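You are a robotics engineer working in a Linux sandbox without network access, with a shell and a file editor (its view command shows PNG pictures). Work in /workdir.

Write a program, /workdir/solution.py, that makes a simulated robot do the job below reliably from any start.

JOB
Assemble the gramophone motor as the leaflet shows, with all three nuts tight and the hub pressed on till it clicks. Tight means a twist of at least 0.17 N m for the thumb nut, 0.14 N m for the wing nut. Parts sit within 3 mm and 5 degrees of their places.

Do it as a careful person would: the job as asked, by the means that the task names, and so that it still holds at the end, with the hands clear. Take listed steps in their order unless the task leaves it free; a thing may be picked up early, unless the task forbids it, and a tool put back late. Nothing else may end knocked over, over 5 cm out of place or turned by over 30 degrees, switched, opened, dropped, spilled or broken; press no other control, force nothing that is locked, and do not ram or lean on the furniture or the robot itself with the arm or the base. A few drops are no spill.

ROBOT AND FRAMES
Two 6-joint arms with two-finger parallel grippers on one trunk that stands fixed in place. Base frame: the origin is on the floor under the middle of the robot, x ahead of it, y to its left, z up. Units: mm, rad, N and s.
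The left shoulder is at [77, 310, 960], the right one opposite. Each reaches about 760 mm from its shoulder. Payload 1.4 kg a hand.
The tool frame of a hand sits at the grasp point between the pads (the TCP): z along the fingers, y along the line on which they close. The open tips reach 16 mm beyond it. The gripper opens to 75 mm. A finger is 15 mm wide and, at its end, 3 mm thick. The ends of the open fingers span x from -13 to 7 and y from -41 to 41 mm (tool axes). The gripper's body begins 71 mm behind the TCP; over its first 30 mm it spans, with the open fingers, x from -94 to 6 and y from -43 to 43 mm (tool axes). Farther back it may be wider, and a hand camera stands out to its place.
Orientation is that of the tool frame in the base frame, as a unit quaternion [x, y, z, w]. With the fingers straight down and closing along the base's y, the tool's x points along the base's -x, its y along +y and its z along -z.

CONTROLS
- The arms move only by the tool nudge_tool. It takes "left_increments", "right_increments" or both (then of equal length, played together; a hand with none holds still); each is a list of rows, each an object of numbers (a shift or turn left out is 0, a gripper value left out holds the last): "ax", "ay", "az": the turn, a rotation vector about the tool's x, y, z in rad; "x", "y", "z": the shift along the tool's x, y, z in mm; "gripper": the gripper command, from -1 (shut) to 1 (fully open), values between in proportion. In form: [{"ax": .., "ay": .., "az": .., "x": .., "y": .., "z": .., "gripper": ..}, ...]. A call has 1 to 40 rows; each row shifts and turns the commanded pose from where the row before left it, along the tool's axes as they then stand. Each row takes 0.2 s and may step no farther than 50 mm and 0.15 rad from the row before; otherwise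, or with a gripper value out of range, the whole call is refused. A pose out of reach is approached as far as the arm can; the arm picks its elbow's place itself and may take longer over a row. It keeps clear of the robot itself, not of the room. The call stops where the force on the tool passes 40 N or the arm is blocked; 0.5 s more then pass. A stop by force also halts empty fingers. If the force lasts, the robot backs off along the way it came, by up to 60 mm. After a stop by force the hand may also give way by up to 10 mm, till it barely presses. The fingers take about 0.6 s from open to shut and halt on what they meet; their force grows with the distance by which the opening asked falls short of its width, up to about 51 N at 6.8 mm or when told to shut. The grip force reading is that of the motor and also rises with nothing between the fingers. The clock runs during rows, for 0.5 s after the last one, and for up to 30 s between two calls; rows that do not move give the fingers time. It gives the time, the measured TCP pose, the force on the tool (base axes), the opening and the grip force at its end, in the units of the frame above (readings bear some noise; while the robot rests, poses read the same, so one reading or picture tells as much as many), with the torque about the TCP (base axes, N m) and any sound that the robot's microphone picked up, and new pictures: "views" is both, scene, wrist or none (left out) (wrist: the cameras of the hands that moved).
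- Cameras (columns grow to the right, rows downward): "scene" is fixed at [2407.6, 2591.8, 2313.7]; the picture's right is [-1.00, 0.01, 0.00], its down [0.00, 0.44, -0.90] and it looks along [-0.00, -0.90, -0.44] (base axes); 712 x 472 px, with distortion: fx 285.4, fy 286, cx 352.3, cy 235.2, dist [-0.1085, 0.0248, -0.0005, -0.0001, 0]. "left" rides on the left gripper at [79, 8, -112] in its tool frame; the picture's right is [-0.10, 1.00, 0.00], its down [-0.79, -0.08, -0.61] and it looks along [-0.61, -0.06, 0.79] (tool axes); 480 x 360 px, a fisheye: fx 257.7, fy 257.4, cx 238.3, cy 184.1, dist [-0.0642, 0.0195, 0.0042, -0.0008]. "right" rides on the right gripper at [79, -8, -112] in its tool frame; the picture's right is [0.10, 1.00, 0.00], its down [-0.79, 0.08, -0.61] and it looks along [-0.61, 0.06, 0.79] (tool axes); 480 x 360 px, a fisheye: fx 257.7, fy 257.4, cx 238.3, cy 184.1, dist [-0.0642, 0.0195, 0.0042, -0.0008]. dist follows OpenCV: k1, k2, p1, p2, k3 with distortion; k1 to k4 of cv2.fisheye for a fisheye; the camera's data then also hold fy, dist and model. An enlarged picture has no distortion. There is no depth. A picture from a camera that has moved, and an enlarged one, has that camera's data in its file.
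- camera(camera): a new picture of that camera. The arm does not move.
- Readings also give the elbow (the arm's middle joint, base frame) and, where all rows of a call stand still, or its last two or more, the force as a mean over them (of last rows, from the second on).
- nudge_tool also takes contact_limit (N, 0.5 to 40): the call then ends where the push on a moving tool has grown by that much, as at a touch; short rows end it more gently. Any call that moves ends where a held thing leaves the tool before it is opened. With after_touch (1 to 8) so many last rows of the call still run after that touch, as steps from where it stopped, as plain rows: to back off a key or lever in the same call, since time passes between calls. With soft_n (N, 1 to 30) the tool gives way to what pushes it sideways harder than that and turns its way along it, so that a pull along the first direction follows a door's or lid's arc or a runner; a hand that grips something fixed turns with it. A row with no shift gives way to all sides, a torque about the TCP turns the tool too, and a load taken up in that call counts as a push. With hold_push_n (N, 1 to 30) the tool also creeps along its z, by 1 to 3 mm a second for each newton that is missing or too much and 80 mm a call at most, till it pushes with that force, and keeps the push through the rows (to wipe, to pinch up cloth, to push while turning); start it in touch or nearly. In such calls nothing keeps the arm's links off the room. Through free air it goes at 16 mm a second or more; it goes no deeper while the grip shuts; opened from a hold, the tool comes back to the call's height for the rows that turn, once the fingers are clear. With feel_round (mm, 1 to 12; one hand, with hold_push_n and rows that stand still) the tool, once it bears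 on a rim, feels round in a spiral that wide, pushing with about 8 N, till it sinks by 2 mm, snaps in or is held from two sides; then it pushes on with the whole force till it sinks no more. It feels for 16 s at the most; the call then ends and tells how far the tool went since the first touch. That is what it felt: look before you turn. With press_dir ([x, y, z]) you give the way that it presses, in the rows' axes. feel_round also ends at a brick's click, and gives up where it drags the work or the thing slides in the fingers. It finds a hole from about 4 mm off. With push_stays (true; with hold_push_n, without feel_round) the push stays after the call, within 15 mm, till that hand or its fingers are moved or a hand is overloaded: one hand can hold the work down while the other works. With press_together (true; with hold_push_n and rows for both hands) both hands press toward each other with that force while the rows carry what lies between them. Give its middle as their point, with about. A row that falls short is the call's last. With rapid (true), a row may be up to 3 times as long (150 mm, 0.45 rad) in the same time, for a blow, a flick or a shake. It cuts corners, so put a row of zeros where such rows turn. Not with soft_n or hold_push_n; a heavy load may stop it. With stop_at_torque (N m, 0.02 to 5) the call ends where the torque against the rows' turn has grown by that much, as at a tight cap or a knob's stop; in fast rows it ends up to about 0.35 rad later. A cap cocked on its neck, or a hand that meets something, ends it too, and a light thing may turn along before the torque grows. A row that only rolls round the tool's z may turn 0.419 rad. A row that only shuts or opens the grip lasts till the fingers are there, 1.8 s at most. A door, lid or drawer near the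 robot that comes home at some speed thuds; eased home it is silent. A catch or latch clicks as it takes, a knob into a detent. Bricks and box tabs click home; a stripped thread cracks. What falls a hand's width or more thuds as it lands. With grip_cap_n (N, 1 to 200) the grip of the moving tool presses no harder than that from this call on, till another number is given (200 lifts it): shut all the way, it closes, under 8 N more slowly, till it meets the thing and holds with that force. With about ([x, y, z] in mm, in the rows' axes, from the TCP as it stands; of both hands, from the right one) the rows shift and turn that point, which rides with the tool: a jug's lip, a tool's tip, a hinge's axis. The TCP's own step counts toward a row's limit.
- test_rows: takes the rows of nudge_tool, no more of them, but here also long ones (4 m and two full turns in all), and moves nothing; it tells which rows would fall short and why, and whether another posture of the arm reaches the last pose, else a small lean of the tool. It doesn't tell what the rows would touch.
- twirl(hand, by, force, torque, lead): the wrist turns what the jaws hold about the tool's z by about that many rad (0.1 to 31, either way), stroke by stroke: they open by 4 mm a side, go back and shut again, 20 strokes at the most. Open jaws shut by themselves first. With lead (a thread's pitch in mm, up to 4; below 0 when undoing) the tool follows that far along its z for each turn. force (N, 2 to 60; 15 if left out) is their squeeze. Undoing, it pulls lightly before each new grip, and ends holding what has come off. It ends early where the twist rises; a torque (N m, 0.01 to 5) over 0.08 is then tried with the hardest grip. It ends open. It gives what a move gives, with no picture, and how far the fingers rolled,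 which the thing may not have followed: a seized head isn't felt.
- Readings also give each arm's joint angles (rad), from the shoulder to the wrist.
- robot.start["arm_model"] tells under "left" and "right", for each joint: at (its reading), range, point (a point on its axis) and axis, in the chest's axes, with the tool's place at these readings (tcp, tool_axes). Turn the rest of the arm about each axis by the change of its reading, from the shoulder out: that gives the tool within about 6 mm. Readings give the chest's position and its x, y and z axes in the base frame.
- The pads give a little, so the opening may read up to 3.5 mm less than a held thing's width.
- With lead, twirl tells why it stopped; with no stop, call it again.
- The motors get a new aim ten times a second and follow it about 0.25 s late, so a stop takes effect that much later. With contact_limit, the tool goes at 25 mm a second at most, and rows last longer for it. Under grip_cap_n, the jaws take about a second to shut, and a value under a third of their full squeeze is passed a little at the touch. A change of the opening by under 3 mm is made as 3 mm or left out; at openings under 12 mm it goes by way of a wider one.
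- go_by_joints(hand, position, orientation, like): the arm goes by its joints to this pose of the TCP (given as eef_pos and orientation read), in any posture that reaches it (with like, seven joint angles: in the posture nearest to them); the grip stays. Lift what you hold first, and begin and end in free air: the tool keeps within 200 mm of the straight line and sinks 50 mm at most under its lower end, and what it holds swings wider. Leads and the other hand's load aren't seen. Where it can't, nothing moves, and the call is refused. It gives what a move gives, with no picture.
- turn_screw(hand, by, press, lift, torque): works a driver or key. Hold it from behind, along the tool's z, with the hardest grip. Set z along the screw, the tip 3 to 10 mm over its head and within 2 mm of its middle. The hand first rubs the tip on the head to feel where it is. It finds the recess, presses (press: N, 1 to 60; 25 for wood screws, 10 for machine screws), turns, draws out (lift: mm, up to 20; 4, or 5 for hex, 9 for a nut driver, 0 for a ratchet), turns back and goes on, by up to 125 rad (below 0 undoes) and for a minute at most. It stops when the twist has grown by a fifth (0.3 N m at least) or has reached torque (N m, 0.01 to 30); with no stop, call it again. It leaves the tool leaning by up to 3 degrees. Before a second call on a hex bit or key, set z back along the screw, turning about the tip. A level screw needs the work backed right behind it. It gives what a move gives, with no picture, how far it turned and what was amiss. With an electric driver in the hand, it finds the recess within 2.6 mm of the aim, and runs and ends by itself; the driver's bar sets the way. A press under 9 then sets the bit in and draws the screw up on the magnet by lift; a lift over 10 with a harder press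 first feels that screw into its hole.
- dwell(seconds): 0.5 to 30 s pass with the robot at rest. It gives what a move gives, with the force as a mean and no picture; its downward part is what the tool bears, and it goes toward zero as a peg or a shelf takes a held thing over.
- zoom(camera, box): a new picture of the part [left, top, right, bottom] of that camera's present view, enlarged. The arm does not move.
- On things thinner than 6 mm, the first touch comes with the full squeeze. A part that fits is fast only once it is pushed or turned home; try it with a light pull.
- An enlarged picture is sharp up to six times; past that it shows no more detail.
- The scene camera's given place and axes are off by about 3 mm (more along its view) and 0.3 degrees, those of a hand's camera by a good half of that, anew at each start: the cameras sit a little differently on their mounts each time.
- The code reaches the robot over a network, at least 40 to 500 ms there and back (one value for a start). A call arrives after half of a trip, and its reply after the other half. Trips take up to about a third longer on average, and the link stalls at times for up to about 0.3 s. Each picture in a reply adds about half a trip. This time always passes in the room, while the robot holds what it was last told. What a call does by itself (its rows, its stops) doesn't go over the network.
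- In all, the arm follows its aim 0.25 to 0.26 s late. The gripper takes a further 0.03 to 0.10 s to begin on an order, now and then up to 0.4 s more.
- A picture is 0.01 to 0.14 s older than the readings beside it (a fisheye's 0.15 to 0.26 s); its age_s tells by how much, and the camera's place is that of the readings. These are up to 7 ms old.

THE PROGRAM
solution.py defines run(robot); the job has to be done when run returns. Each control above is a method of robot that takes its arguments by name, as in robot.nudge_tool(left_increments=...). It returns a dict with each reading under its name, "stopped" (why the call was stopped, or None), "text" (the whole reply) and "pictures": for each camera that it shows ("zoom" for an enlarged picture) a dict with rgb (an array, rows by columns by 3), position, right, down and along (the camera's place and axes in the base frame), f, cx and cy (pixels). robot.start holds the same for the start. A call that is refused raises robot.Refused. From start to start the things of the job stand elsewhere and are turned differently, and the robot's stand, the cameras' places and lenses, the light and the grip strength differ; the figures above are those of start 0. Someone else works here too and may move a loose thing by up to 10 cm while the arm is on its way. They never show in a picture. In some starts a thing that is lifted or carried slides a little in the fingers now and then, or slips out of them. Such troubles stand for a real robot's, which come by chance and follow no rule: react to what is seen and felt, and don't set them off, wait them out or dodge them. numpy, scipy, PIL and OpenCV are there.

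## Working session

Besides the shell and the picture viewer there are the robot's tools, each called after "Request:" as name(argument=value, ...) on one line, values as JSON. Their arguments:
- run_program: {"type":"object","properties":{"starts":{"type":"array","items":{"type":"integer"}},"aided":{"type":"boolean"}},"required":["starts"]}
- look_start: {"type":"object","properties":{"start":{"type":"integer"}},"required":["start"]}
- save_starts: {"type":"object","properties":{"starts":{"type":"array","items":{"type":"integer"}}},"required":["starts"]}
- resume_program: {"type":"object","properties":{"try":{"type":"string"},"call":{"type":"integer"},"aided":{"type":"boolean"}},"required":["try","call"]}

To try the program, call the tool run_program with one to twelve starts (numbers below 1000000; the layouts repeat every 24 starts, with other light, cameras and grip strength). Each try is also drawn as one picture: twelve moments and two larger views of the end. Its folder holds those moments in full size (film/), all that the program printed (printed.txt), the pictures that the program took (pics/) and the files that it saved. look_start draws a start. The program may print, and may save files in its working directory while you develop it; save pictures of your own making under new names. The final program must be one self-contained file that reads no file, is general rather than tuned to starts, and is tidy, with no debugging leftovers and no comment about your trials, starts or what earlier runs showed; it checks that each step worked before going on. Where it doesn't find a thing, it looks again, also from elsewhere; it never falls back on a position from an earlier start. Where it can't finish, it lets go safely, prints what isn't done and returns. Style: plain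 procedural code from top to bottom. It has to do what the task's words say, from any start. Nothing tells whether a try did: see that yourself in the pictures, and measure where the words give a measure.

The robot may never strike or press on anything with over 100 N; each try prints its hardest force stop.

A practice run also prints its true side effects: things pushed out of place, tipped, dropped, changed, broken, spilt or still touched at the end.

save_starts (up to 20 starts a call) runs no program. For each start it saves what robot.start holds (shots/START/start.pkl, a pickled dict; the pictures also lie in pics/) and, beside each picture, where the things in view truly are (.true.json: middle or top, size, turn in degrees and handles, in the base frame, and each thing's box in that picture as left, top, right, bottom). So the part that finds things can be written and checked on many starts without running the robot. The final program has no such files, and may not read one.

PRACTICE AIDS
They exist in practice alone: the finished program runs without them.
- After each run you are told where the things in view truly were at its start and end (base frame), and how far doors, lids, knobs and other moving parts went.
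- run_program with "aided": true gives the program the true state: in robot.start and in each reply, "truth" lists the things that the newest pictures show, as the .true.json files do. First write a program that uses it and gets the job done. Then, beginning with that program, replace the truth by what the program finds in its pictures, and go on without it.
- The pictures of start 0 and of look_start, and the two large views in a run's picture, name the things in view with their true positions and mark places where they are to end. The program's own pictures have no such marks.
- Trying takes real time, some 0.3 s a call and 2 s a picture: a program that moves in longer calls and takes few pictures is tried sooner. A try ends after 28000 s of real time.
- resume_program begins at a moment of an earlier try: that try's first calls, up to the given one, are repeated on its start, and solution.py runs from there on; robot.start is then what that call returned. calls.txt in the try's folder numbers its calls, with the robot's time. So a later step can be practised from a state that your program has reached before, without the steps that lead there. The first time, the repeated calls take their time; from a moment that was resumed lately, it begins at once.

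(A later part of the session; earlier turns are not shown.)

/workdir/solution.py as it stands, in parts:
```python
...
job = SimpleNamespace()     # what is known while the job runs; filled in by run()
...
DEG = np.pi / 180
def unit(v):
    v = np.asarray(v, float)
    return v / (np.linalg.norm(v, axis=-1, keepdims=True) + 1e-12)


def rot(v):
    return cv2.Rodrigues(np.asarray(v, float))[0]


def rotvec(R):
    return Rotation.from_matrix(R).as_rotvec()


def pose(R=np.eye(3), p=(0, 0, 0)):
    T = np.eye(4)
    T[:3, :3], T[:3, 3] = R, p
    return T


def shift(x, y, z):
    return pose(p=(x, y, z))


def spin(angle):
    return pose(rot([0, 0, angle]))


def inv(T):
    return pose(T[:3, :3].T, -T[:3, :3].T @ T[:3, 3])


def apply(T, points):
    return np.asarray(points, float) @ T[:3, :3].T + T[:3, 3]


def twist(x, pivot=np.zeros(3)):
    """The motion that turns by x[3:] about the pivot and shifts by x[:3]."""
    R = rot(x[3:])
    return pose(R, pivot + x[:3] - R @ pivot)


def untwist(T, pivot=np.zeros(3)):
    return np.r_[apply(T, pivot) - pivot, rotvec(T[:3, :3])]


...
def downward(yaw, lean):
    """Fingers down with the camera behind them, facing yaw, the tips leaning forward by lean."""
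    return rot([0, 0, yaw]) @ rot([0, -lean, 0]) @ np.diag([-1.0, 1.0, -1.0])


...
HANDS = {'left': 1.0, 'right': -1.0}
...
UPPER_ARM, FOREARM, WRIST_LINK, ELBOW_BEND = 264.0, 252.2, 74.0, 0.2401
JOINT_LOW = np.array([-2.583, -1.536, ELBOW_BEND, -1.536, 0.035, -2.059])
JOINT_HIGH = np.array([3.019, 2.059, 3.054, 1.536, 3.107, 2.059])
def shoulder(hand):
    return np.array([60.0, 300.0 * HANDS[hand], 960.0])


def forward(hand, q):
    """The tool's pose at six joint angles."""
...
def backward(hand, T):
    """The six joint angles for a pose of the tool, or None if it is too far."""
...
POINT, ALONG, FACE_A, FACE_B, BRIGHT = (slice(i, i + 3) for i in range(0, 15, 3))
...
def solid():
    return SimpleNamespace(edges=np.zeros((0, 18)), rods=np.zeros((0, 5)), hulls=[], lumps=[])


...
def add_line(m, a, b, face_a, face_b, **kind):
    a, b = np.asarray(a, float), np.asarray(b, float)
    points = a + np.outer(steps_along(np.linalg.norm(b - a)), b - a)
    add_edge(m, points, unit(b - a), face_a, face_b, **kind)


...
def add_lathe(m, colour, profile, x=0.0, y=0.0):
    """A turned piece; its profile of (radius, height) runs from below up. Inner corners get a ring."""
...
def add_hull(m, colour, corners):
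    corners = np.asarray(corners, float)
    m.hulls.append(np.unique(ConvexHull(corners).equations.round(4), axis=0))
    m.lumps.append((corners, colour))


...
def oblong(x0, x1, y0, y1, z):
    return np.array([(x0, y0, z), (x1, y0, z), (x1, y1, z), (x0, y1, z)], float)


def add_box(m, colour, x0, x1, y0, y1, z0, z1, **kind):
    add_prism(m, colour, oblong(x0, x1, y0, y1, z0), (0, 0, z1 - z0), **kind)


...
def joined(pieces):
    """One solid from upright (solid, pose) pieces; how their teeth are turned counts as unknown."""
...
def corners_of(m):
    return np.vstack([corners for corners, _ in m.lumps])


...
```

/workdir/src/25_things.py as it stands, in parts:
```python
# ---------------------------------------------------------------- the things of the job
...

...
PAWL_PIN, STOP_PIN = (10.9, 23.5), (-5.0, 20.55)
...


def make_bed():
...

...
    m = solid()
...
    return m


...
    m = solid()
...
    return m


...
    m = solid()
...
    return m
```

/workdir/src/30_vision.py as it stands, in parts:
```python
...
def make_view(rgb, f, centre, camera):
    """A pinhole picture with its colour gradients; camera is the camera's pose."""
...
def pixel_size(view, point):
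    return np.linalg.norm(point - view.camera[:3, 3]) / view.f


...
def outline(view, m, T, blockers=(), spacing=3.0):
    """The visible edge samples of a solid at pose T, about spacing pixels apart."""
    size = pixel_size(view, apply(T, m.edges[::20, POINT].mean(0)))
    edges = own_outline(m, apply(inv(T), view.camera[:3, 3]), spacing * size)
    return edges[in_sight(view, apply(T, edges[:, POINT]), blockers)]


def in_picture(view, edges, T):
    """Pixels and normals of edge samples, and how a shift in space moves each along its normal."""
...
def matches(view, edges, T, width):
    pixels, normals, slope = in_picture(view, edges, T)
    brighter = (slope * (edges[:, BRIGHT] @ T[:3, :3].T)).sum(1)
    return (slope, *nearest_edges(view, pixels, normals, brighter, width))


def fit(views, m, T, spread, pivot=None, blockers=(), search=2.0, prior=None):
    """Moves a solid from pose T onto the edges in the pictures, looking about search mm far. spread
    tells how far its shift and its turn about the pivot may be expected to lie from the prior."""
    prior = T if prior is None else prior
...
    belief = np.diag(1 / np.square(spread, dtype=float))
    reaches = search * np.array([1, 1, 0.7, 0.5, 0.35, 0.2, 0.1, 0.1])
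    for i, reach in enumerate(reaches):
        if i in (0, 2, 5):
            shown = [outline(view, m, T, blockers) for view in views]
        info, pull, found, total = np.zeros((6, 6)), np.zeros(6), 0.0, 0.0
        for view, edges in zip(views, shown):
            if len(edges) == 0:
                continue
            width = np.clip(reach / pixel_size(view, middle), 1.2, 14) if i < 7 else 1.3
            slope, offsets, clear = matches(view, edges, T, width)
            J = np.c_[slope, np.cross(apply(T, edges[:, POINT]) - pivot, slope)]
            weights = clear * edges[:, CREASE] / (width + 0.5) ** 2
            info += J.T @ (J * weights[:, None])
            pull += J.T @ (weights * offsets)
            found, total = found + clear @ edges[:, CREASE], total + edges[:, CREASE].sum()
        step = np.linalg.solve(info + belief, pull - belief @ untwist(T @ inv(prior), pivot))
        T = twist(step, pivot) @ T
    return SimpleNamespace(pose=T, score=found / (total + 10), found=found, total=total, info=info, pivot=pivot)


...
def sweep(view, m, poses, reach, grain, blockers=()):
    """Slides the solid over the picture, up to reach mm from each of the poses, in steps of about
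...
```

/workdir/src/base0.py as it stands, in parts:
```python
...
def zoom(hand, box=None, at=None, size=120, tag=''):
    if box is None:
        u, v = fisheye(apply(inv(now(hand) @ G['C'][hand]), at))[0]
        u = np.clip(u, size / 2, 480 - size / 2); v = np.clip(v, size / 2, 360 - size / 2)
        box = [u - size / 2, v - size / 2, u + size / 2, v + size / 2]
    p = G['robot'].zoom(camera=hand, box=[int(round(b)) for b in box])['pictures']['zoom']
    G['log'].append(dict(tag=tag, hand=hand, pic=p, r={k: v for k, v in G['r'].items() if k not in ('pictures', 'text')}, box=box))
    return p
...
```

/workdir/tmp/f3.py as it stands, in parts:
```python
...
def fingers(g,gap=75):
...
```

View /workdir/tmp/a.png

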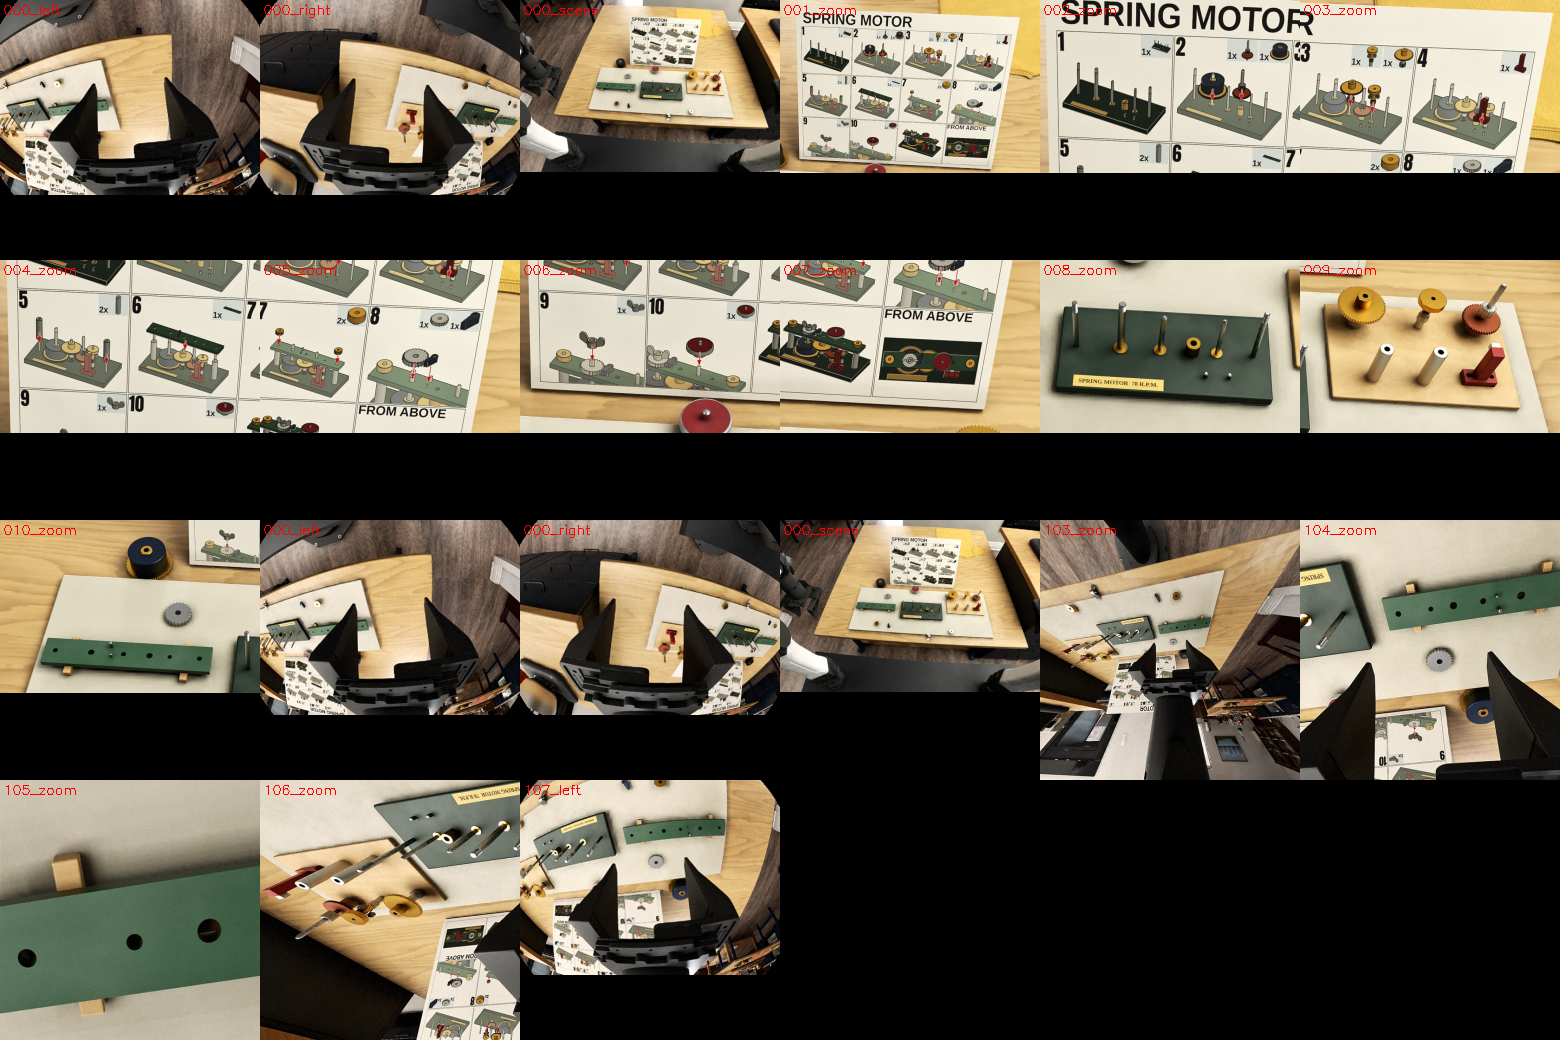

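```bash
cd /workdir
python3 - <<'EOF'
s=open('src/25_things.py').read()
s=s.replace("BOARD_TOP, TABLE_TOP = 752.0, 740.0\n","BOARD_TOP, TABLE_TOP = 0.0, -12.0\nBOARD = (-140.0, 160.0, -400.0, 400.0)                                            # the board under the bed\n")
s=s.replace("# Each stands on z = 0. A part's origin lies on the axis of its bore.","# Each stands on z = 0, and a part's origin lies on the axis of its bore. The bed's own frame (x away\n# from the robot, y to its left) is the frame in which all the work is planned.")
s+='''def make_peg_board():
    m = solid()
    add_box(m, 'wood', -69.6, 69.6, -109.6, 109.6, 0.4, 7.6, crease=0.3)
    add_lathe(m, 'brass', [(11, 8), (11, 24), (0, 24)], 40, -75)
    return m


def make_bridge_rest():
    m = solid()
    for y in (-80, 80):
        add_box(m, 'wood', -30, 30, y - 5, y + 5, 0, 10)
    return m


def make_surroundings():
    """The board, and the room to leave for the leaflet that leans behind it."""
    m = solid()
    add_box(m, 'steel', *BOARD, TABLE_TOP, BOARD_TOP)
    for step in range(24):
        m.lumps.append((oblong(188 + 8 * step, 520, -290, 220, 14 * (step + 1)), 'steel'))
    return m


'''
open('src/25_things.py','w').write(s)
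s=open('src/30_vision.py').read()
s=s.replace("""    pivot = apply(prior, corners_of(m).mean(0)) if pivot is None else np.asarray(pivot, float)
""","""    middle = apply(prior, corners_of(m).mean(0))
    pivot = middle if pivot is None else np.asarray(pivot, float)
""").replace("reach / pixel_size(view, pivot)","reach / pixel_size(view, middle)")
open('src/30_vision.py','w').write(s)
EOF
cat > src/40_arm.py <<'EOF'
# ---------------------------------------------------------------- the hands

FULL_GAP = 75.0
FINGER = [(16, -6.5, 3), (-12, -32, 8), (-40, -67, 20), (-48, -88, 24), (-57, -88, 26)]   # z, back x, thickness
FINGER_FRONT = 6.0


class Stuck(Exception):
    """The job cannot be carried on."""


def finger_slice(z, back, thickness, gap, side):
    return oblong(back, FINGER_FRONT, side * gap / 2, side * (gap / 2 + thickness), z)


def make_hand(gap):
    """The hand as its own camera sees it, in the tool's frame; its edges are the fingers' outlines."""
    m = solid()
    for side in (1, -1):
        slices = [finger_slice(z, back - 1, thickness + 1.5, gap - 0.6, side) for z, back, thickness in FINGER]
        add_hull(m, 'dark', np.vstack(slices[:2]))
        add_hull(m, 'dark', np.vstack(slices[1:]))
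    add_hull(m, 'dark', np.vstack([oblong(-94, 8, -70, 70, z) for z in (-56, -200)]))
    return m


def make_finger_outlines(gap):
    m = solid()
    inner = [(6, 0.3, 16), (-6.5, 0.3, 16), (-32, 1.5, -12), (-50, 3.4, -28.6)]
    outer = [(6, 3.0, 15), (6, 8.0, -12), (6, 13.6, -25), (6, 19.75, -40)]
    for side in (1, -1):
        for line, way in ((inner, -side), (outer, side)):
            points = (np.array(line) + [0, gap / 2, 0]) * [1, side, 1]
            m.lumps.append((points, 'dark'))
            for a, b in zip(points, points[1:]):
                add_line(m, a, b, (1, 0, 0), (1, 0, 0), bright=(0, way, 0))
    return m


def hand_points(gap):
    """Points all over the side of the hand that faces the work, in the tool's frame."""
    z, back, thickness = np.array(FINGER)[::-1].T
    points = []
    for level in np.r_[16:-12:-2.0, -12:-58:-4.0]:
        corners = finger_slice(level, np.interp(level, z, back), np.interp(level, z, thickness), gap, 1)
        for a, b in zip(corners, np.roll(corners, -1, 0)):
            points.append(np.linspace(a, b, int(np.linalg.norm(b - a) / 3.5) + 1, endpoint=False))
    points = np.vstack(points)
    body = np.mgrid[-94:7:6.25, 0:max(52, gap / 2 + 28):6, -60:-90:-29].reshape(3, -1).T
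    camera = np.mgrid[10:104:13, 0:33:8, -100:-140:-39].reshape(3, -1).T
    wrist = np.mgrid[-80:-7:18, 0:37:18, -110:-231:-40].reshape(3, -1).T
    points = np.vstack([points, body, camera, wrist])
    return np.vstack([points, points * [1, -1, 1]])


def reading_pose(hand):
    return pose(Rotation.from_quat(job.reading[hand + '_orientation']).as_matrix(), job.reading[hand + '_eef_pos'])


def reading_joints(hand):
    return np.delete(np.array(job.reading[hand + '_joint angles'], float), 2)


def gap_of(hand):
    return job.reading[hand + '_finger_gap']


def camera_pose(picture):
    u, _, vt = np.linalg.svd(np.array([picture['right'], picture['down'], picture['along']], float).T)
    return pose(u @ vt, picture['position'])


# ---------------------------------------------------------------- where the hands truly are
# The motors' readings are off by degrees. Every sight of the bed goes into one estimate of the
# robot's place and, for each arm, of its joints' offsets and sag, its shoulder and its camera.

OFFSET, SAG, SHOULDER, MOUNT = slice(0, 6), slice(6, 12), slice(12, 18), slice(18, 24)
BASE_SPREAD = np.r_[200, 200, 50, 0.04, 0.04, 0.3]
ARM_SPREAD = np.r_[0.015, 0.02, 0.02, 0.04, 0.04, 0.05, 1e-4, 0.01, 0.01, 0.01, 0.01, 1e-4,
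                   1.5, 1.5, 1.5, 0.003, 0.003, 0.003, 0.4, 0.4, 0.4, 0.004, 0.004, 0.004]
ARM_SHARE = {'left': np.r_[0:6, 6:30], 'right': np.r_[0:6, 30:54]}
SIGHT_NOISE = np.diag(np.square([0.6, 0.6, 0.6, 0.002, 0.002, 0.004]))


def joint_errors(q, errors):
    a, b, c = q[1], q[1] + q[2] - ELBOW_BEND, q[1] + q[2] + q[3]
    levers = np.array([0, np.sin(a) + np.sin(b) - 1, np.sin(b) - 1, np.sin(c), np.cos(c) * np.cos(q[4]), 0])
    return errors[OFFSET] + errors[SAG] * levers


def arm_base(hand, x):
    """The frame of an arm's readings in the bed's frame."""
    return twist(x[:6]) @ job.first_guess @ twist(x[6:][SHOULDER], shoulder(hand))


def true_pose(hand, q, x):
    return arm_base(hand, x) @ forward(hand, q + joint_errors(q, x[6:]))


def true_camera(hand, q, x):
    return true_pose(hand, q, x) @ twist(x[6:][MOUNT]) @ job.mounts[hand]


def estimate(hand):
    return job.errors[ARM_SHARE[hand]]


def tool_pose(hand):
    return true_pose(hand, reading_joints(hand), estimate(hand))


def mount_of(hand):
    return twist(estimate(hand)[6:][MOUNT]) @ job.mounts[hand]


def joints_for(hand, T):
    """The joint readings at which the tool is truly at T, or None."""
    q = backward(hand, inv(job.bases[hand]) @ T)
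    if q is None:
        return None
    errors = estimate(hand)[6:]
    return q - joint_errors(q - errors[OFFSET], errors)


def room_in_joints(q):
    """How far the joints are from their limits; a nearly straight elbow counts as a limit."""
    if q is None:
        return -1.0
    return min((q - JOINT_LOW).min(), (JOINT_HIGH - q).min(), (q[2] - ELBOW_BEND - 0.2) / 3)


def update_estimate(rounds):
    belief = 1 / np.r_[BASE_SPREAD, ARM_SPREAD, ARM_SPREAD] ** 2
    for _ in range(rounds):
        info, pull = np.diag(belief), -belief * job.errors
        for hand, q, camera, pivot, weight in job.sights:
            x = estimate(hand)
            miss = untwist(true_camera(hand, q, x) @ inv(camera), pivot)
            J = np.array([untwist(true_camera(hand, q, x + dx) @ inv(camera), pivot) - miss
                          for dx in 1e-5 * np.eye(len(x))]).T / 1e-5
            weight = weight / max(1.0, np.sqrt(miss @ weight @ miss) / 4)
            info[np.ix_(ARM_SHARE[hand], ARM_SHARE[hand])] += J.T @ weight @ J
            pull[ARM_SHARE[hand]] -= J.T @ weight @ miss
        job.errors = job.errors + np.linalg.solve(info, pull)
    job.bases = {hand: arm_base(hand, estimate(hand)) for hand in HANDS}


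def note_sight(view, bed_fit, rounds=1):
    """Takes in where a picture showed the bed."""
    weight = np.linalg.inv(np.linalg.inv(bed_fit.info / 10 + 1e-6 * np.eye(6)) + SIGHT_NOISE)
    back = inv(bed_fit.pose)
    job.sights.append((view.hand, view.joints, back @ view.camera, apply(back, bed_fit.pivot), weight))
    update_estimate(rounds)


# ---------------------------------------------------------------- pictures

def hand_view(hand, rgb, f, centre):
    view = make_view(rgb, f, centre, tool_pose(hand) @ mount_of(hand))
    view.hand, view.joints, view.tool = hand, reading_joints(hand), tool_pose(hand)
    view.blockers = [(make_hand(gap_of(hand)), view.tool)]
    return view


def in_tool_frame(view):
    back = inv(view.tool)
    return SimpleNamespace(**{**vars(view), 'camera': back @ view.camera,
                              'blockers': [(m, back @ T) for m, T in view.blockers]})


def fisheye_pixels(hand, directions):
    lens = job.robot.start['pictures'][hand]
    off_axis = np.hypot(directions[..., 0], directions[..., 1]) + 1e-9
    angle = np.arctan2(off_axis, directions[..., 2])
    bent = angle * np.polyval([*lens['dist'][3::-1], 1], angle ** 2)
    return (bent / off_axis)[..., None] * directions[..., :2] * lens['f'] + [lens['cx'], lens['cy']]


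def wide_look(hand):
    """The whole picture of a hand's camera, straightened."""
    picture = job.robot.camera(camera=hand)['pictures'][hand]
    f, centre = 330.0, (560.0, 300.0)
    u, v = np.meshgrid(np.arange(1120.0), np.arange(520.0))
    source = fisheye_pixels(hand, np.dstack([u - centre[0], v - centre[1], np.full(u.shape, f)]))
    rgb = cv2.remap(picture['rgb'], source.astype(np.float32), None, cv2.INTER_CUBIC, borderMode=cv2.BORDER_REPLICATE)
    return hand_view(hand, rgb, f, centre)


def look(hand, point, width):
    """An enlarged picture, about width mm across, around a point."""
    target = apply(inv(tool_pose(hand) @ mount_of(hand)), point)
    half = np.clip(130 * width / np.linalg.norm(target), 35, 150)
    u, v = np.clip(fisheye_pixels(hand, target), half, np.array([480, 360]) - half)
    box = [int(round(edge)) for edge in (u - half, v - half, u + half, v + half)]
    picture = job.robot.zoom(camera=hand, box=box)['pictures']['zoom']
    return hand_view(hand, picture['rgb'], picture['f'], (picture['cx'], picture['cy']))


# ---------------------------------------------------------------- keeping clear of things

CELL, CORNER, CELLS = 1.5, np.array([-330.0, -750.0]), (570, 1000)


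def cells_of(points):
    return np.clip(np.round((points[..., :2] - CORNER) / CELL).astype(int), 0, np.array(CELLS) - 1)


def standing_things(without=()):
    """All things whose place is known, as (solid, pose)."""
    return [(thing.solid, thing.pose) for name, thing in job.things.items()
            if thing.pose is not None and name not in without]


def relief(things, margin):
    """A map of how high the things rise, widened by the margin."""
    heights = np.full(CELLS, TABLE_TOP, np.float32)
    lumps = [apply(T, corners) for m, T in things for corners, _ in m.lumps]
    for corners in sorted(lumps, key=lambda corners: corners[:, 2].max()):
        rim = cv2.convexHull(np.round((corners[:, 1::-1] - CORNER[::-1]) / CELL * 8).astype(np.int32))
        cv2.fillConvexPoly(heights, rim, float(corners[:, 2].max()), cv2.LINE_8, 3)
    size = 2 * int(round(margin / CELL)) + 1
    return cv2.dilate(heights, cv2.getStructuringElement(cv2.MORPH_ELLIPSE, (size, size)))


def clearance(heights, points):
    i, j = cells_of(points).T
    return (points[:, 2] - heights[i, j]).min()


def near_trunk(hand, points):
    x, y, _ = apply(inv(job.bases[hand]), points).T
    return ((x < 170) & (abs(y) < 240)).any()


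# ---------------------------------------------------------------- moving

def row_between(A, B):
    step = untwist(inv(A) @ B)
    return dict(zip(('x', 'y', 'z', 'ax', 'ay', 'az'), map(float, step)))


def blend(A, B, share):
    turn = rotvec(A[:3, :3].T @ B[:3, :3])
    return pose(A[:3, :3] @ rot(share * turn), A[:3, 3] + share * (B[:3, 3] - A[:3, 3]))


def paced(poses, stride):
    """Poses along a path, at most stride mm and a row's turn apart, closer at both ends."""
    steps = np.array([untwist(inv(A) @ B) for A, B in zip(poses, poses[1:])])
    lengths = np.maximum(np.linalg.norm(steps[:, :3], axis=1) / stride, np.linalg.norm(steps[:, 3:], axis=1) / 0.145)
    marks = np.r_[0, np.cumsum(lengths + 1e-9)]
    count = int(np.ceil(marks[-1] + 1))
    paces = np.ones(count)
    paces[[0, -1]] = 0.5
    places = np.interp(np.cumsum(paces) / paces.sum() * marks[-1], marks, np.arange(len(marks)))
    starts = np.minimum(places.astype(int), len(poses) - 2)
    return [blend(poses[i], poses[i + 1], place - i) for i, place in zip(starts, places)]


def send(hand, aims, gap=None, **options):
    """Leads the commanded pose through the aims, in the robot's frame. Gives why it stopped, or None."""
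    for first in range(0, len(aims), 40):
        batch = [job.aims[hand]] + aims[first:first + 40]
        rows = [row_between(A, B) for A, B in zip(batch, batch[1:])]
        if gap is not None:
            rows[0]['gripper'] = float(np.clip(2 * gap / FULL_GAP - 1, -1, 1))
        job.reading = job.robot.nudge_tool(**{hand + '_increments': rows}, **options)
        job.aims[hand] = batch[-1]
        if job.reading['stopped']:
            job.aims[hand] = reading_pose(hand)
            return job.reading['stopped']
    return None


def aim_for(hand, T):
    q = joints_for(hand, T)
    if q is None:
        raise Stuck(f'the {hand} arm does not reach far enough')
    return forward(hand, q)


def glide(hand, poses, stride=45.0, gap=None, **options):
    """Takes the tool along straight lines through poses in the bed's frame."""
    return send(hand, paced([job.aims[hand]] + [aim_for(hand, T) for T in poses], stride), gap, **options)


def drawn_in(hand, T):
    """The pose, moved toward the shoulder till the arm reaches it."""
    inward = unit((apply(job.bases[hand], shoulder(hand)) - T[:3, 3]) * [1, 1, 0])
    for distance in range(0, 200, 5):
        nearer = pose(p=distance * inward) @ T
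        if room_in_joints(joints_for(hand, nearer)) > 0:
            return nearer
    return T


def route(hand, start, goal, points, heights, headroom=18.0):
    """Poses from start to goal: even in the joints, and arched over whatever stands between."""
    q0, q1 = joints_for(hand, start), joints_for(hand, goal)
    count = int(max(np.linalg.norm(goal[:3, 3] - start[:3, 3]) / 15, abs(q1 - q0).max() / 0.1)) + 2
    poses = [true_pose(hand, q, estimate(hand)) for q in np.linspace(q0, q1, count)]
    for _ in range(3):
        levels = np.array([T[2, 3] + max(0, headroom - clearance(heights, apply(T, points))) for T in poses])
        arch = np.minimum(np.maximum.accumulate(levels), np.maximum.accumulate(levels[::-1])[::-1])
        arch = np.max([level - 12 * abs(np.arange(count) - i) for i, level in enumerate(arch)], axis=0)
        poses = [drawn_in(hand, shift(0, 0, level - T[2, 3]) @ T) for T, level in zip(poses, arch)]
    return poses + [goal]


def carried_points(hand):
    points = hand_points(gap_of(hand))
    if job.held is not None and job.held.hand == hand:
        skin = job.things[job.held.name].solid.edges[::6, POINT]
        points = np.vstack([points, apply(job.held.pose, skin), apply(job.held.pose, corners_of(job.things[job.held.name].solid))])
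    return points


def travel(hand, goal, gap=None):
    """Takes the hand over all things to a pose, after getting the other hand out of the way."""
    for other in HANDS:
        if other != hand and not job.parked[other]:
            park(other)
    job.parked[hand] = False
    points = np.vstack([carried_points(hand), hand_points(gap_of(hand) if gap is None else gap)])
    poses = route(hand, tool_pose(hand), goal, points, relief(standing_things(), 15))
    return glide(hand, poses, 45.0 if job.held is None else 30.0, gap)


def park(hand):
    job.parked[hand] = True
    goal = job.bases[hand] @ pose(downward(0, 0), (260, 420 * HANDS[hand], 990))
    glide(hand, route(hand, tool_pose(hand), goal, carried_points(hand), relief(standing_things(), 15)))


EOF
cat > src/50_survey.py <<'EOF'
# ---------------------------------------------------------------- getting to know the bench

def assembly():
    """The bed with what has been built on it."""
    return joined([(thing.solid, thing.pose) for thing in job.things.values() if thing.fixed])


def best_fit(views, m, poses, spread, **options):
    return max((fit(views, m, T, spread, **options) for T in poses), key=lambda result: result.score)


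def fit_fingers(hand):
    """Finds how the camera sits on the hand, from where it sees the open fingers."""
    view = in_tool_frame(look(hand, apply(tool_pose(hand), (0, 0, -4)), 135))
    view.blockers = []
    outlines, eye = make_finger_outlines(gap_of(hand)), view.camera[:3, 3]
    result = fit([view], outlines, sweep(view, outlines, [np.eye(4)], 7, 0.5)[0], (2, 2, 2, 0.003, 0.003, 0.003),
                 pivot=eye, search=1.5, prior=np.eye(4))
    if result.score > 0.5:
        job.mounts[hand] = inv(result.pose) @ job.mounts[hand]
    return result.score > 0.5


def sight_bed(hand, doubt):
    """Looks at the bed from where the hand is; doubt is how many mm it may seem to be off."""
    bed, middle = assembly(), np.array([0.0, 0.0, 30.0])
    view = look(hand, middle, 270 + doubt)
    eye, turn = view.camera[:3, 3], doubt / 400
    guesses = [twist(np.r_[unit(middle - eye) * depth, 0, 0, yaw], middle)
               for depth in np.linspace(-1, 1, 3) * doubt / 3 for yaw in np.linspace(-turn, turn, 5)]
    result = best_fit([view], bed, sweep(view, bed, guesses, doubt + 3, 1.2)[:3], (20, 20, 20, 0.1, 0.1, 0.1),
                      pivot=middle, search=2.5)
    result = fit([view], bed, result.pose, (20, 20, 20, 0.1, 0.1, 0.1), pivot=middle, search=1.5)
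    if result.score > 0.45:
        note_sight(view, result, rounds=3)
    return result.score > 0.45


def find_bed(hand):
    """Looks over the bench from one place after another till the bed is seen."""
    bed, side = assembly(), HANDS[hand]
    for x, y, yaw in ((380, 90, -0.3), (360, -10, -0.5), (380, 220, 0), (300, 90, 0), (420, 130, -1.2)):
        glide(hand, [job.bases[hand] @ pose(downward(yaw * side, 0.15), (x, y * side, 990))], gap=FULL_GAP)
        view = wide_look(hand)
        ahead = view.tool[:3, 3] * [1, 1, 0] + [60, 0, 0]
        guesses = [pose(p=ahead + [0, across, height]) @ spin(yaw)
                   for across in (-130, 0, 130) for height in (-20, 0, 20) for yaw in np.arange(-16, 17, 4) * DEG]
        found = [sweep(view, bed, guesses[i:i + 27], 130, 2.0)[:3] for i in (0, 27, 54)]
        result = best_fit([view], bed, sum(found, []), (20, 20, 20, 0.08, 0.08, 0.08), search=5)
        if result.score > 0.35:
            before = list(job.sights), job.errors
            note_sight(view, result, rounds=4)
            if sight_bed(hand, 12) and fit_fingers(hand):
                return
            job.sights, job.errors = before
            update_estimate(0)
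    raise Stuck('the motor bed was not found')


def viewpoint(hand, target, yaw, lean, distance):
    """The pose from which the camera sees the target, distance mm away and just short of the fingertips."""
    R = downward(yaw, lean)
    mount = mount_of(hand)
    return pose(R, target - R @ (mount[:3, 3] + distance * unit([0, 0, 38] - mount[:3, 3])))


def bearing(hand, point):
    x, y, _ = point - apply(job.bases[hand], shoulder(hand))
    return np.arctan2(y, x)


def calibrate(hand):
    """Looks at the bed with the wrist turned many ways, to learn the arm's errors."""
    for other in HANDS:
        if other != hand:
            park(other)
    find_bed(hand)
    middle, side, seen = np.array([0.0, 0.0, 30.0]), HANDS[hand], 0
    for turn, lean, distance, doubt in ((50, 20, 330, 40), (90, 10, 320, 30), (45, 45, 300, 20), (0, 0, 310, 15),
                                        (-10, 40, 280, 12), (-55, 25, 290, 12), (-90, 15, 300, 12)):
        goal = viewpoint(hand, middle, bearing(hand, middle) + turn * side * DEG, lean * DEG, distance)
        travel(hand, drawn_in(hand, goal))
        seen += sight_bed(hand, doubt)
    if seen < 4:
        raise Stuck(f'the {hand} camera does not show the bed well enough')


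def begin(robot):
    job.robot, job.reading, job.held = robot, robot.start, None
    job.aims = {hand: reading_pose(hand) for hand in HANDS}
    job.mounts = {hand: inv(job.aims[hand]) @ camera_pose(robot.start['pictures'][hand]) for hand in HANDS}
    job.parked = {hand: False for hand in HANDS}
    job.first_guess, job.errors, job.sights = shift(-450, 0, -750), np.zeros(54), []
    update_estimate(0)
    job.things = {'bed': SimpleNamespace(solid=make_bed(), pose=np.eye(4), fixed=True),
                  'surroundings': SimpleNamespace(solid=make_surroundings(), pose=np.eye(4), fixed=False)}


EOF
cat > src/devhook.py <<'EOF'
# ======== DEV HOOK ========
import pickle, time, os, sys
np.set_printoptions(precision=2, suppress=True, linewidth=200)
DEV = SimpleNamespace(calls=0, moves=[], n=0, t0=time.time(), last=None, pics=[])
class Spy:
    def __init__(s, r): s.r = r; s.start = r.start; s.Refused = r.Refused
    def __getattr__(s, name):
        def f(**k):
            DEV.calls += 1; rep = getattr(s.r, name)(**k); DEV.last = rep
            if name not in ('zoom', 'camera', 'test_rows'):
                DEV.moves.append(dict(call=DEV.calls, name=name, args=k, rep={a: b for a, b in rep.items() if a not in ('pictures', 'truth')}))
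                if rep.get('stopped'): say('STOPPED', rep['stopped'])
            return rep
        return f
def say(*a):
    print(f"[{DEV.calls} t={job.reading['clock']:.0f} r={time.time()-DEV.t0:.0f}]", *a, flush=True)
def overlay(view, items, text='', k=2, blockers=()):
    im = cv2.resize((255 * (view.rgb[:, :, ::-1] / 255.) ** 0.75).astype(np.uint8), None, fx=k, fy=k, interpolation=cv2.INTER_CUBIC)
    for i, (m, T) in enumerate(items):
        e = outline(view, m, T, [o for j, o in enumerate(items) if j != i] + list(blockers), spacing=4)
        if not len(e): continue
        for p, w in zip(in_picture(view, e, T)[0], matches(view, e, T, 1.3)[2]):
            cv2.circle(im, tuple(np.round(((p + 0.5) * k - 0.5) * 8).astype(int)), 9, (0, 255, 0) if w > 0.3 else (255, 0, 255), -1, cv2.LINE_AA, 3)
    im = np.ascontiguousarray(im[::-1, ::-1]); DEV.n += 1
    cv2.putText(im, f'{DEV.n} c{DEV.calls} {text}', (5, 32), 0, 1.1, (0, 0, 255), 2)
    cv2.imwrite(f'ov_{DEV.n:03d}.jpg', im, [cv2.IMWRITE_JPEG_QUALITY, 80]); return DEV.n
def mm_deg(x): return np.asarray(x) * [1, 1, 1, 1 / DEG, 1 / DEG, 1 / DEG]
_note_sight = note_sight
def note_sight(view, f, rounds=1):
    n = overlay(view, [(assembly(), f.pose)], 'bed')
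    _note_sight(view, f, rounds)
    h, q, cam, piv, w = job.sights[-1]
    say(f'ov{n} sight {h} score {f.score:.2f} off', mm_deg(untwist(f.pose, f.pivot)), 'resid', mm_deg(untwist(true_camera(h, q, estimate(h)) @ inv(cam), piv)))
_hand_view = hand_view
def hand_view(hand, rgb, f, centre):
    v = _hand_view(hand, rgb, f, centre)
    DEV.pics.append(dict(call=DEV.calls, hand=hand, rgb=rgb, f=f, centre=centre, camera=v.camera, tool=v.tool, joints=v.joints, gap=gap_of(hand)))
    return v
def checkpoint(tag):
    pickle.dump({k: v for k, v in vars(job).items() if k not in ('robot', 'reading')}, open(f'state_{DEV.calls:04d}_{tag}.pkl', 'wb'))
    say('checkpoint', tag)
def restore(robot, blob):
    import base64, zlib
    vars(job).update(pickle.loads(zlib.decompress(base64.b64decode(blob)))); job.robot = robot; job.reading = robot.start
def dump():
    pickle.dump(dict(moves=DEV.moves, pics=DEV.pics), open('log.pkl', 'wb'))
EOF
cat > src/exp4.py <<'EOF'
def run(robot):
    begin(Spy(robot))
    try:
        for h in HANDS:
            m0=job.mounts[h].copy(); calibrate(h); say('mount',h,mm_deg(untwist(job.mounts[h]@inv(m0),m0[:3,3])), job.mounts[h][:3,3])
        for h in HANDS:
            e=estimate(h); say(h,'base',job.bases[h][:3,3],'off',e[6:12]/DEG,'sag',e[12:18]/DEG,'sh',mm_deg(e[18:24]),'mount',mm_deg(e[24:30]))
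        R=np.array([mm_deg(untwist(true_camera(h,q,estimate(h))@inv(cam),piv)) for h,q,cam,piv,w in job.sights]); say('resid rms',np.sqrt((R[1:]**2).mean(0)))
        checkpoint('cal')
        h='right'
        travel(h,drawn_in(h,pose(downward(0.3,50*DEG),(120,-175,120))))
        for p in ((215,-160,45),(205,-150,45),(260,-150,150)): v=look(h,np.array(p,float),150); overlay(v,[],'leaflet')
        # friction identification
        T=pose(downward(bearing(h,np.zeros(3)),20*DEG),(0,-31,150)); travel(h,T); rng=np.random.default_rng(0); ID=[]
        def rec(tag):
            ID.append((tag,backward(h,job.aims[h]),reading_joints(h),untwist(tool_pose(h)@inv(T),T[:3,3])))
            say(tag,'lag mrad',(ID[-1][1]-ID[-1][2])*1000,'err',mm_deg(ID[-1][3]))
        rec('arrive')
        for d in ((8,0,0),(-8,0,0),(0,8,0),(0,-8,0),(0,0,8),(0,0,-8),(0,0,30),(0,0,30)):
            glide(h,[shift(*d)@T,T],stride=4); rec(f'from {d}')
        q=joints_for(h,T)
        for amp in (0.02,0.02,0.012,0.012):
            glide(h,[shift(*rng.uniform(-15,15,3))@T],stride=20)
            send(h,[forward(h,q+amp*k*np.array([1,1,-1,1,1,1])) for k in (1,1,-.8,-.8,.6,.6,-.4,-.4,.2,.2,0)] if np.linalg.norm(job.aims[h][:3,3]-forward(h,q)[:3,3])<30 else [forward(h,q)]); rec(f'dither {amp}')
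        for i in range(6):
            send(h,[job.aims[h]]*2); rec('rest')
            job.reading=job.robot.dwell(seconds=1.0); rec('dwell')
            if i==1: break
        for i in range(5):
            dq=q-reading_joints(h); send(h,[forward(h,backward(h,job.aims[h])+dq)]); rec('integrate')
    finally:
        dump()
EOF
cat > mk.sh <<'EOF'
#!/bin/bash
# ./mk.sh            final build;  ./mk.sh expN [state.pkl]   dev build
cd /workdir
cat src/[1-8][0-9]_*.py > solution.py
if [ -n "$1" ]; then
  cat src/devhook.py >> solution.py
  if [ -n "$2" ]; then python3 -c "
import base64,zlib,sys
print('STATE=',repr(base64.b64encode(zlib.compress(open('$2','rb').read(),9)).decode()))" >> solution.py; fi
  cat src/$1.py >> solution.py
fi
python3 -m py_compile solution.py && wc -l solution.py
EOF
chmod +x mk.sh; ./mk.sh exp4
```

```text
1131 solution.py
```

Request:
run_program(starts=[1,18])

```text
start 1: the program ran to its end; ended at 121 s after 68 calls; force stops 0; side effects: none; picture: runs/009_start1/film.png
truly, at the start (base frame, mm): spring barrel middle [664.0, 239.0, 756.0], turned 113.0 degrees; second wheel middle [570.0, -220.0, 788.0], turned -90.0 degrees; turntable spindle middle [570.0, -370.0, 805.0], turned -90.0 degrees; governor middle [570.0, -300.0, 789.0], turned -90.0 degrees; speed brake middle [497.0, -360.0, 790.0], turned -90.0 degrees; pillar middle [490.0, -235.0, 791.0], turned -90.0 degrees; pillar middle [490.0, -295.0, 791.0], turned -90.0 degrees; motor bridge middle [475.0, 233.0, 771.0], turned -90.0 degrees; pawl middle [361.0, 141.0, 757.0], turned 121.0 degrees; ratchet wheel middle [558.0, 176.0, 756.0], turned 27.0 degrees; thumb nut middle [344.0, -198.0, 759.0], turned -60.0 degrees; thumb nut middle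 [367.0, 208.0, 759.0], turned -106.0 degrees; wing nut middle [314.0, -77.0, 750.0], turned -179.0 degrees; turntable hub middle [615.0, 6.0, 768.0], turned -164.0 degrees; bridge rest middle [475.0, 233.0, 757.0], turned -90.0 degrees; peg board middle [530.0, -295.0, 767.0], turned -90.0 degrees
truly, at the end (base frame, mm): spring barrel middle [664.0, 239.0, 756.0], turned 113.0 degrees; second wheel middle [570.0, -220.0, 788.0], turned -90.0 degrees; turntable spindle middle [570.0, -370.0, 805.0], turned -90.0 degrees; governor middle [570.0, -300.0, 789.0], turned -90.0 degrees; speed brake middle [497.0, -360.0, 790.0], turned -90.0 degrees; pillar middle [490.0, -235.0, 791.0], turned -90.0 degrees; pillar middle [490.0, -295.0, 791.0], turned -90.0 degrees; motor bridge middle [475.0, 233.0, 771.0], turned -90.0 degrees; pawl middle [361.0, 141.0, 757.0], turned 121.0 degrees; ratchet wheel middle [558.0, 176.0, 756.0], turned 27.0 degrees; thumb nut middle [344.0, -198.0, 759.0], turned -60.0 degrees; thumb nut middle [367.0, 208.0, 759.0], turned -106.0 degrees; wing nut middle [314.0, -77.0, 750.0], turned -179.0 degrees; turntable hub middle [615.0, 6.0, 768.0], turned -164.0 degrees; motor bed middle [465.0, -35.0, 804.0], turned -90.0 degrees; repair board middle [475.0, -35.0, 746.0], turned -90.0 degrees
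0.83  0.17 -0.13  0.27]
[44 t=74 r=109] from (8, 0, 0) lag mrad [ 3.5  -8.01  3.38 -2.96  2.75  6.37] err [ 0.52 -1.4  -2.7  -0.18  0.38  0.19]
[45 t=76 r=111] from (-8, 0, 0) lag mrad [ -2.5    9.99 -12.62   5.04   2.75   1.37] err [-2.2   0.55  0.99  0.17 -0.06  0.27]
[46 t=78 r=114] from (0, 8, 0) lag mrad [-2.5  -1.01 -5.62  0.04  0.75  1.37] err [-1.96  0.28 -2.09 -0.18  0.33  0.23]
[47 t=79 r=116] from (0, -8, 0) lag mrad [ 4.5   7.99 -7.62  2.04  0.75  8.37] err [ 0.2  -2.56  1.45 -0.03 -0.19  0.21]
[48 t=81 r=118] from (0, 0, 8) lag mrad [ 3.5   5.99  5.38 -4.96  2.75  4.37] err [ 1.17 -0.88  4.06  0.24 -0.29  0.09]
[49 t=83 r=120] from (0, 0, -8) lag mrad [ 3.5   2.99 -1.62  0.04  0.75  4.37] err [ 0.62 -1.59  0.88  0.01 -0.1   0.05]
[50 t=87 r=125] from (0, 0, 30) lag mrad [ 1.5   5.99 -1.62 -1.96  2.75  4.37] err [-0.29 -0.64  2.14  0.12 -0.09  0.2 ]
[51 t=91 r=129] from (0, 0, 30) lag mrad [ 1.5   4.99  1.38 -2.96  0.75  4.37] err [ 0.32 -0.68  2.52  0.06 -0.19  0.17]
[53 t=96 r=133] dither 0.02 lag mrad [ 3.5  -1.01 -0.62  0.04  0.75 -0.63] err [ 0.55 -1.4  -0.62  0.    0.11 -0.22]
[55 t=100 r=138] dither 0.02 lag mrad [-0.5  -2.01  5.38 -4.96 -4.25 -0.63] err [ 0.34 -0.31  0.46 -0.23 -0.03 -0.09]
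[57 t=104 r=142] dither 0.012 lag mrad [ 1.5  -2.01 -5.62  5.04  2.75  4.37] err [-0.13 -0.6  -2.32 -0.01  0.16  0.2 ]
[59 t=109 r=146] dither 0.012 lag mrad [ 3.5   2.99 -8.62  5.04  4.75  4.37] err [-0.3  -1.37 -0.95  0.14  0.11  0.13]
[60 t=110 r=147] rest lag mrad [ 3.5   2.99 -8.62  5.04  4.75  4.37] err [-0.3  -1.37 -0.95  0.14  0.11  0.13]
[61 t=112 r=149] dwell lag mrad [ 3.5   2.99 -8.62  5.04  4.75  4.37] err [-0.3  -1.37 -0.95  0.14  0.11  0.13]
[62 t=113 r=150] rest lag mrad [ 3.5   2.99 -8.62  5.04  4.75  4.37] err [-0.3  -1.37 -0.95  0.14  0.11  0.13]
[63 t=115 r=152] dwell lag mrad [ 3.5   2.99 -8.62  5.04  4.75  4.37] err [-0.3  -1.37 -0.95  0.14  0.11  0.13]
[64 t=116 r=153] integrate lag mrad [ 1.    3.99 -5.24  0.09 -1.5   1.73] err [-0.34  0.11  1.21 -0.27 -0.11 -0.12]
[65 t=117 r=154] integrate lag mrad [ 0.49  2.98 -6.86  5.13 -0.76  1.1 ] err [ 0.43  0.68 -0.72  0.11 -0.09  0.01]
[66 t=118 r=155] integrate lag mrad [ -0.01   1.98 -15.48  10.17  -0.01   2.46] err [-1.16 -0.34 -2.75 -0.12  0.23  0.11]
[67 t=119 r=157] integrate lag mrad [ 3.49  2.97 -0.1  -1.78  0.74  1.83] err [ 1.83 -0.62  4.45  0.17 -0.19 -0.22]
[68 t=120 r=158] integrate lag mrad [ 2.99  1.97 -7.72  3.26  1.49 -0.81] err [-1.02 -0.06 -2.46 -0.02  0.23 -0.1 ]

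start 18: the program crashed; ended at 78 s after 49 calls; force stops 0; side effects: none; picture: runs/009_start18/film.png
truly, at the start (base frame, mm): spring barrel middle [570.0, 251.0, 768.0], turned 135.0 degrees; second wheel middle [570.0, -120.0, 788.0], turned -90.0 degrees; turntable spindle middle [570.0, -270.0, 805.0], turned -90.0 degrees; governor middle [570.0, -200.0, 789.0], turned -90.0 degrees; speed brake middle [498.0, -260.0, 790.0], turned -90.0 degrees; pillar middle [490.0, -135.0, 791.0], turned -90.0 degrees; pillar middle [490.0, -195.0, 791.0], turned -90.0 degrees; motor bridge middle [475.0, 333.0, 771.0], turned -90.0 degrees; pawl middle [341.0, -26.0, 757.0], turned 169.0 degrees; ratchet wheel middle [623.0, 359.0, 756.0], turned -59.0 degrees; thumb nut middle [384.0, 243.0, 759.0], turned 156.0 degrees; thumb nut middle [364.0, -216.0, 759.0], turned 149.0 degrees; wing nut middle [352.0, 143.0, 760.0], turned -11.0 degrees; turntable hub middle [616.0, 149.0, 768.0], turned 69.0 degrees; motor bed middle [465.0, 65.0, 804.0], turned -90.0 degrees; repair board middle [475.0, 65.0, 746.0], turned -90.0 degrees
truly, at the end (base frame, mm): spring barrel middle [570.0, 251.0, 768.0], turned 135.0 degrees; second wheel middle [570.0, -120.0, 788.0], turned -90.0 degrees; turntable spindle middle [570.0, -270.0, 805.0], turned -90.0 degrees; governor middle [570.0, -200.0, 789.0], turned -90.0 degrees; speed brake middle [498.0, -260.0, 790.0], turned -90.0 degrees; pillar middle [490.0, -135.0, 791.0], turned -90.0 degrees; pillar middle [490.0, -195.0, 791.0], turned -90.0 degrees; motor bridge middle [475.0, 333.0, 771.0], turned -90.0 degrees; pawl middle [341.0, -26.0, 757.0], turned 169.0 degrees; ratchet wheel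 middle [623.0, 359.0, 756.0], turned -59.0 degrees; thumb nut middle [384.0, 243.0, 759.0], turned 156.0 degrees; thumb nut middle [364.0, -216.0, 759.0], turned 149.0 degrees; wing nut middle [352.0, 143.0, 760.0], turned -11.0 degrees; turntable hub middle [616.0, 149.0, 768.0], turned 69.0 degrees; motor bed middle [465.0, 65.0, 804.0], turned -90.0 degrees; repair board middle [475.0, 65.0, 746.0], turned -90.0 degrees
9 -0.11]
[36 t=56 r=84] ov17 sight right score 0.70 off [ 1.05  2.22  2.53  0.31 -0.67 -0.19] resid [ 0.28  0.68  0.68  0.06 -0.4  -0.16]
[38 t=58 r=89] ov18 sight right score 0.64 off [-1.14  2.26 -0.04  0.15 -0.68 -0.1 ] resid [-0.88  1.86 -0.19  0.04 -0.69 -0.11]
[38 t=58 r=89] mount right [ 1.42 -0.52 -0.48 -0.05  0.03  0.05] [  79.89   -6.69 -111.69]
[38 t=58 r=89] left base [-451.86  -66.5  -751.95] off [-0.86  0.31  1.12 -1.17 -0.95 -3.1 ] sag [ 0.   -0.05 -0.11  0.11 -0.54  0.  ] sh [ 0.32  0.61  0.38  0.01 -0.01  0.03] mount [ 0.14 -0.04 -0.08 -0.08 -0.19  0.03]
[38 t=58 r=89] right base [-453.07  -68.76 -752.99] off [ 0.24  0.61 -0.01 -1.34 -0.46  4.69] sag [ 0.    0.34 -0.17  0.95 -0.42  0.  ] sh [-0.33 -0.61 -0.38 -0.06  0.01  0.01] mount [ 0.17  0.08  0.   -0.2  -0.13  0.01]
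[38 t=58 r=89] resid rms [0.71 1.08 1.32 0.22 0.31 0.15]
[38 t=58 r=89] checkpoint cal
[43 t=67 r=100] arrive lag mrad [ 2.71 -4.4  14.93 -9.41 -4.95 -0.1 ] err [ 1.71 -1.49  1.69 -0.17 -0.21 -0.26]
[44 t=69 r=102] from (8, 0, 0) lag mrad [  2.71 -11.4    3.93  -0.41  -1.95   3.9 ] err [ 1.25 -1.55 -4.72 -0.42  0.24  0.01]
[45 t=70 r=104] from (-8, 0, 0) lag mrad [ 3.71  2.6   0.93 -0.41 -1.95 -0.1 ] err [ 1.58 -1.64  1.62  0.03 -0.2  -0.25]
[46 t=72 r=106] from (0, 8, 0) lag mrad [ -1.29 -11.4    7.93  -3.41  -1.95  -3.1 ] err [-0.25  0.39 -3.72 -0.29  0.28 -0.14]
[47 t=74 r=108] from (0, -8, 0) lag mrad [ 2.71 -0.4   8.93 -3.41 -1.95  3.9 ] err [ 1.88 -0.93  2.26  0.04 -0.34  0.02]
[48 t=76 r=111] from (0, 0, 8) lag mrad [ 2.71 -4.4   7.93 -2.41 -1.95  1.9 ] err [ 1.71 -1.   -0.05 -0.07 -0.13 -0.09]
[49 t=78 r=113] from (0, 0, -8) lag mrad [  2.71  -2.4  -10.07   6.59  -1.95   1.9 ] err [ 0.73 -1.84 -3.86 -0.32  0.17 -0.09]
Traceback (most recent call last):
  File "solution.py", line 1119, in run
    glide(h,[shift(*d)@T,T],stride=4); rec(f'from {d}')
    ~~~~~^^^^^^^^^^^^^^^^^^^^^^^^^^^^
  File "solution.py", line 905, in glide
    return send(hand, paced([job.aims[hand]] + [aim_for(hand, T) for T in poses], stride), gap, **options)
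                                                ~~~~~~~^^^^^^^^^
  File "solution.py", line 899, in aim_for
    raise Stuck(f'the {hand} arm does not reach far enough')
<run_path>.Stuck: the right arm does not reach far enough
```

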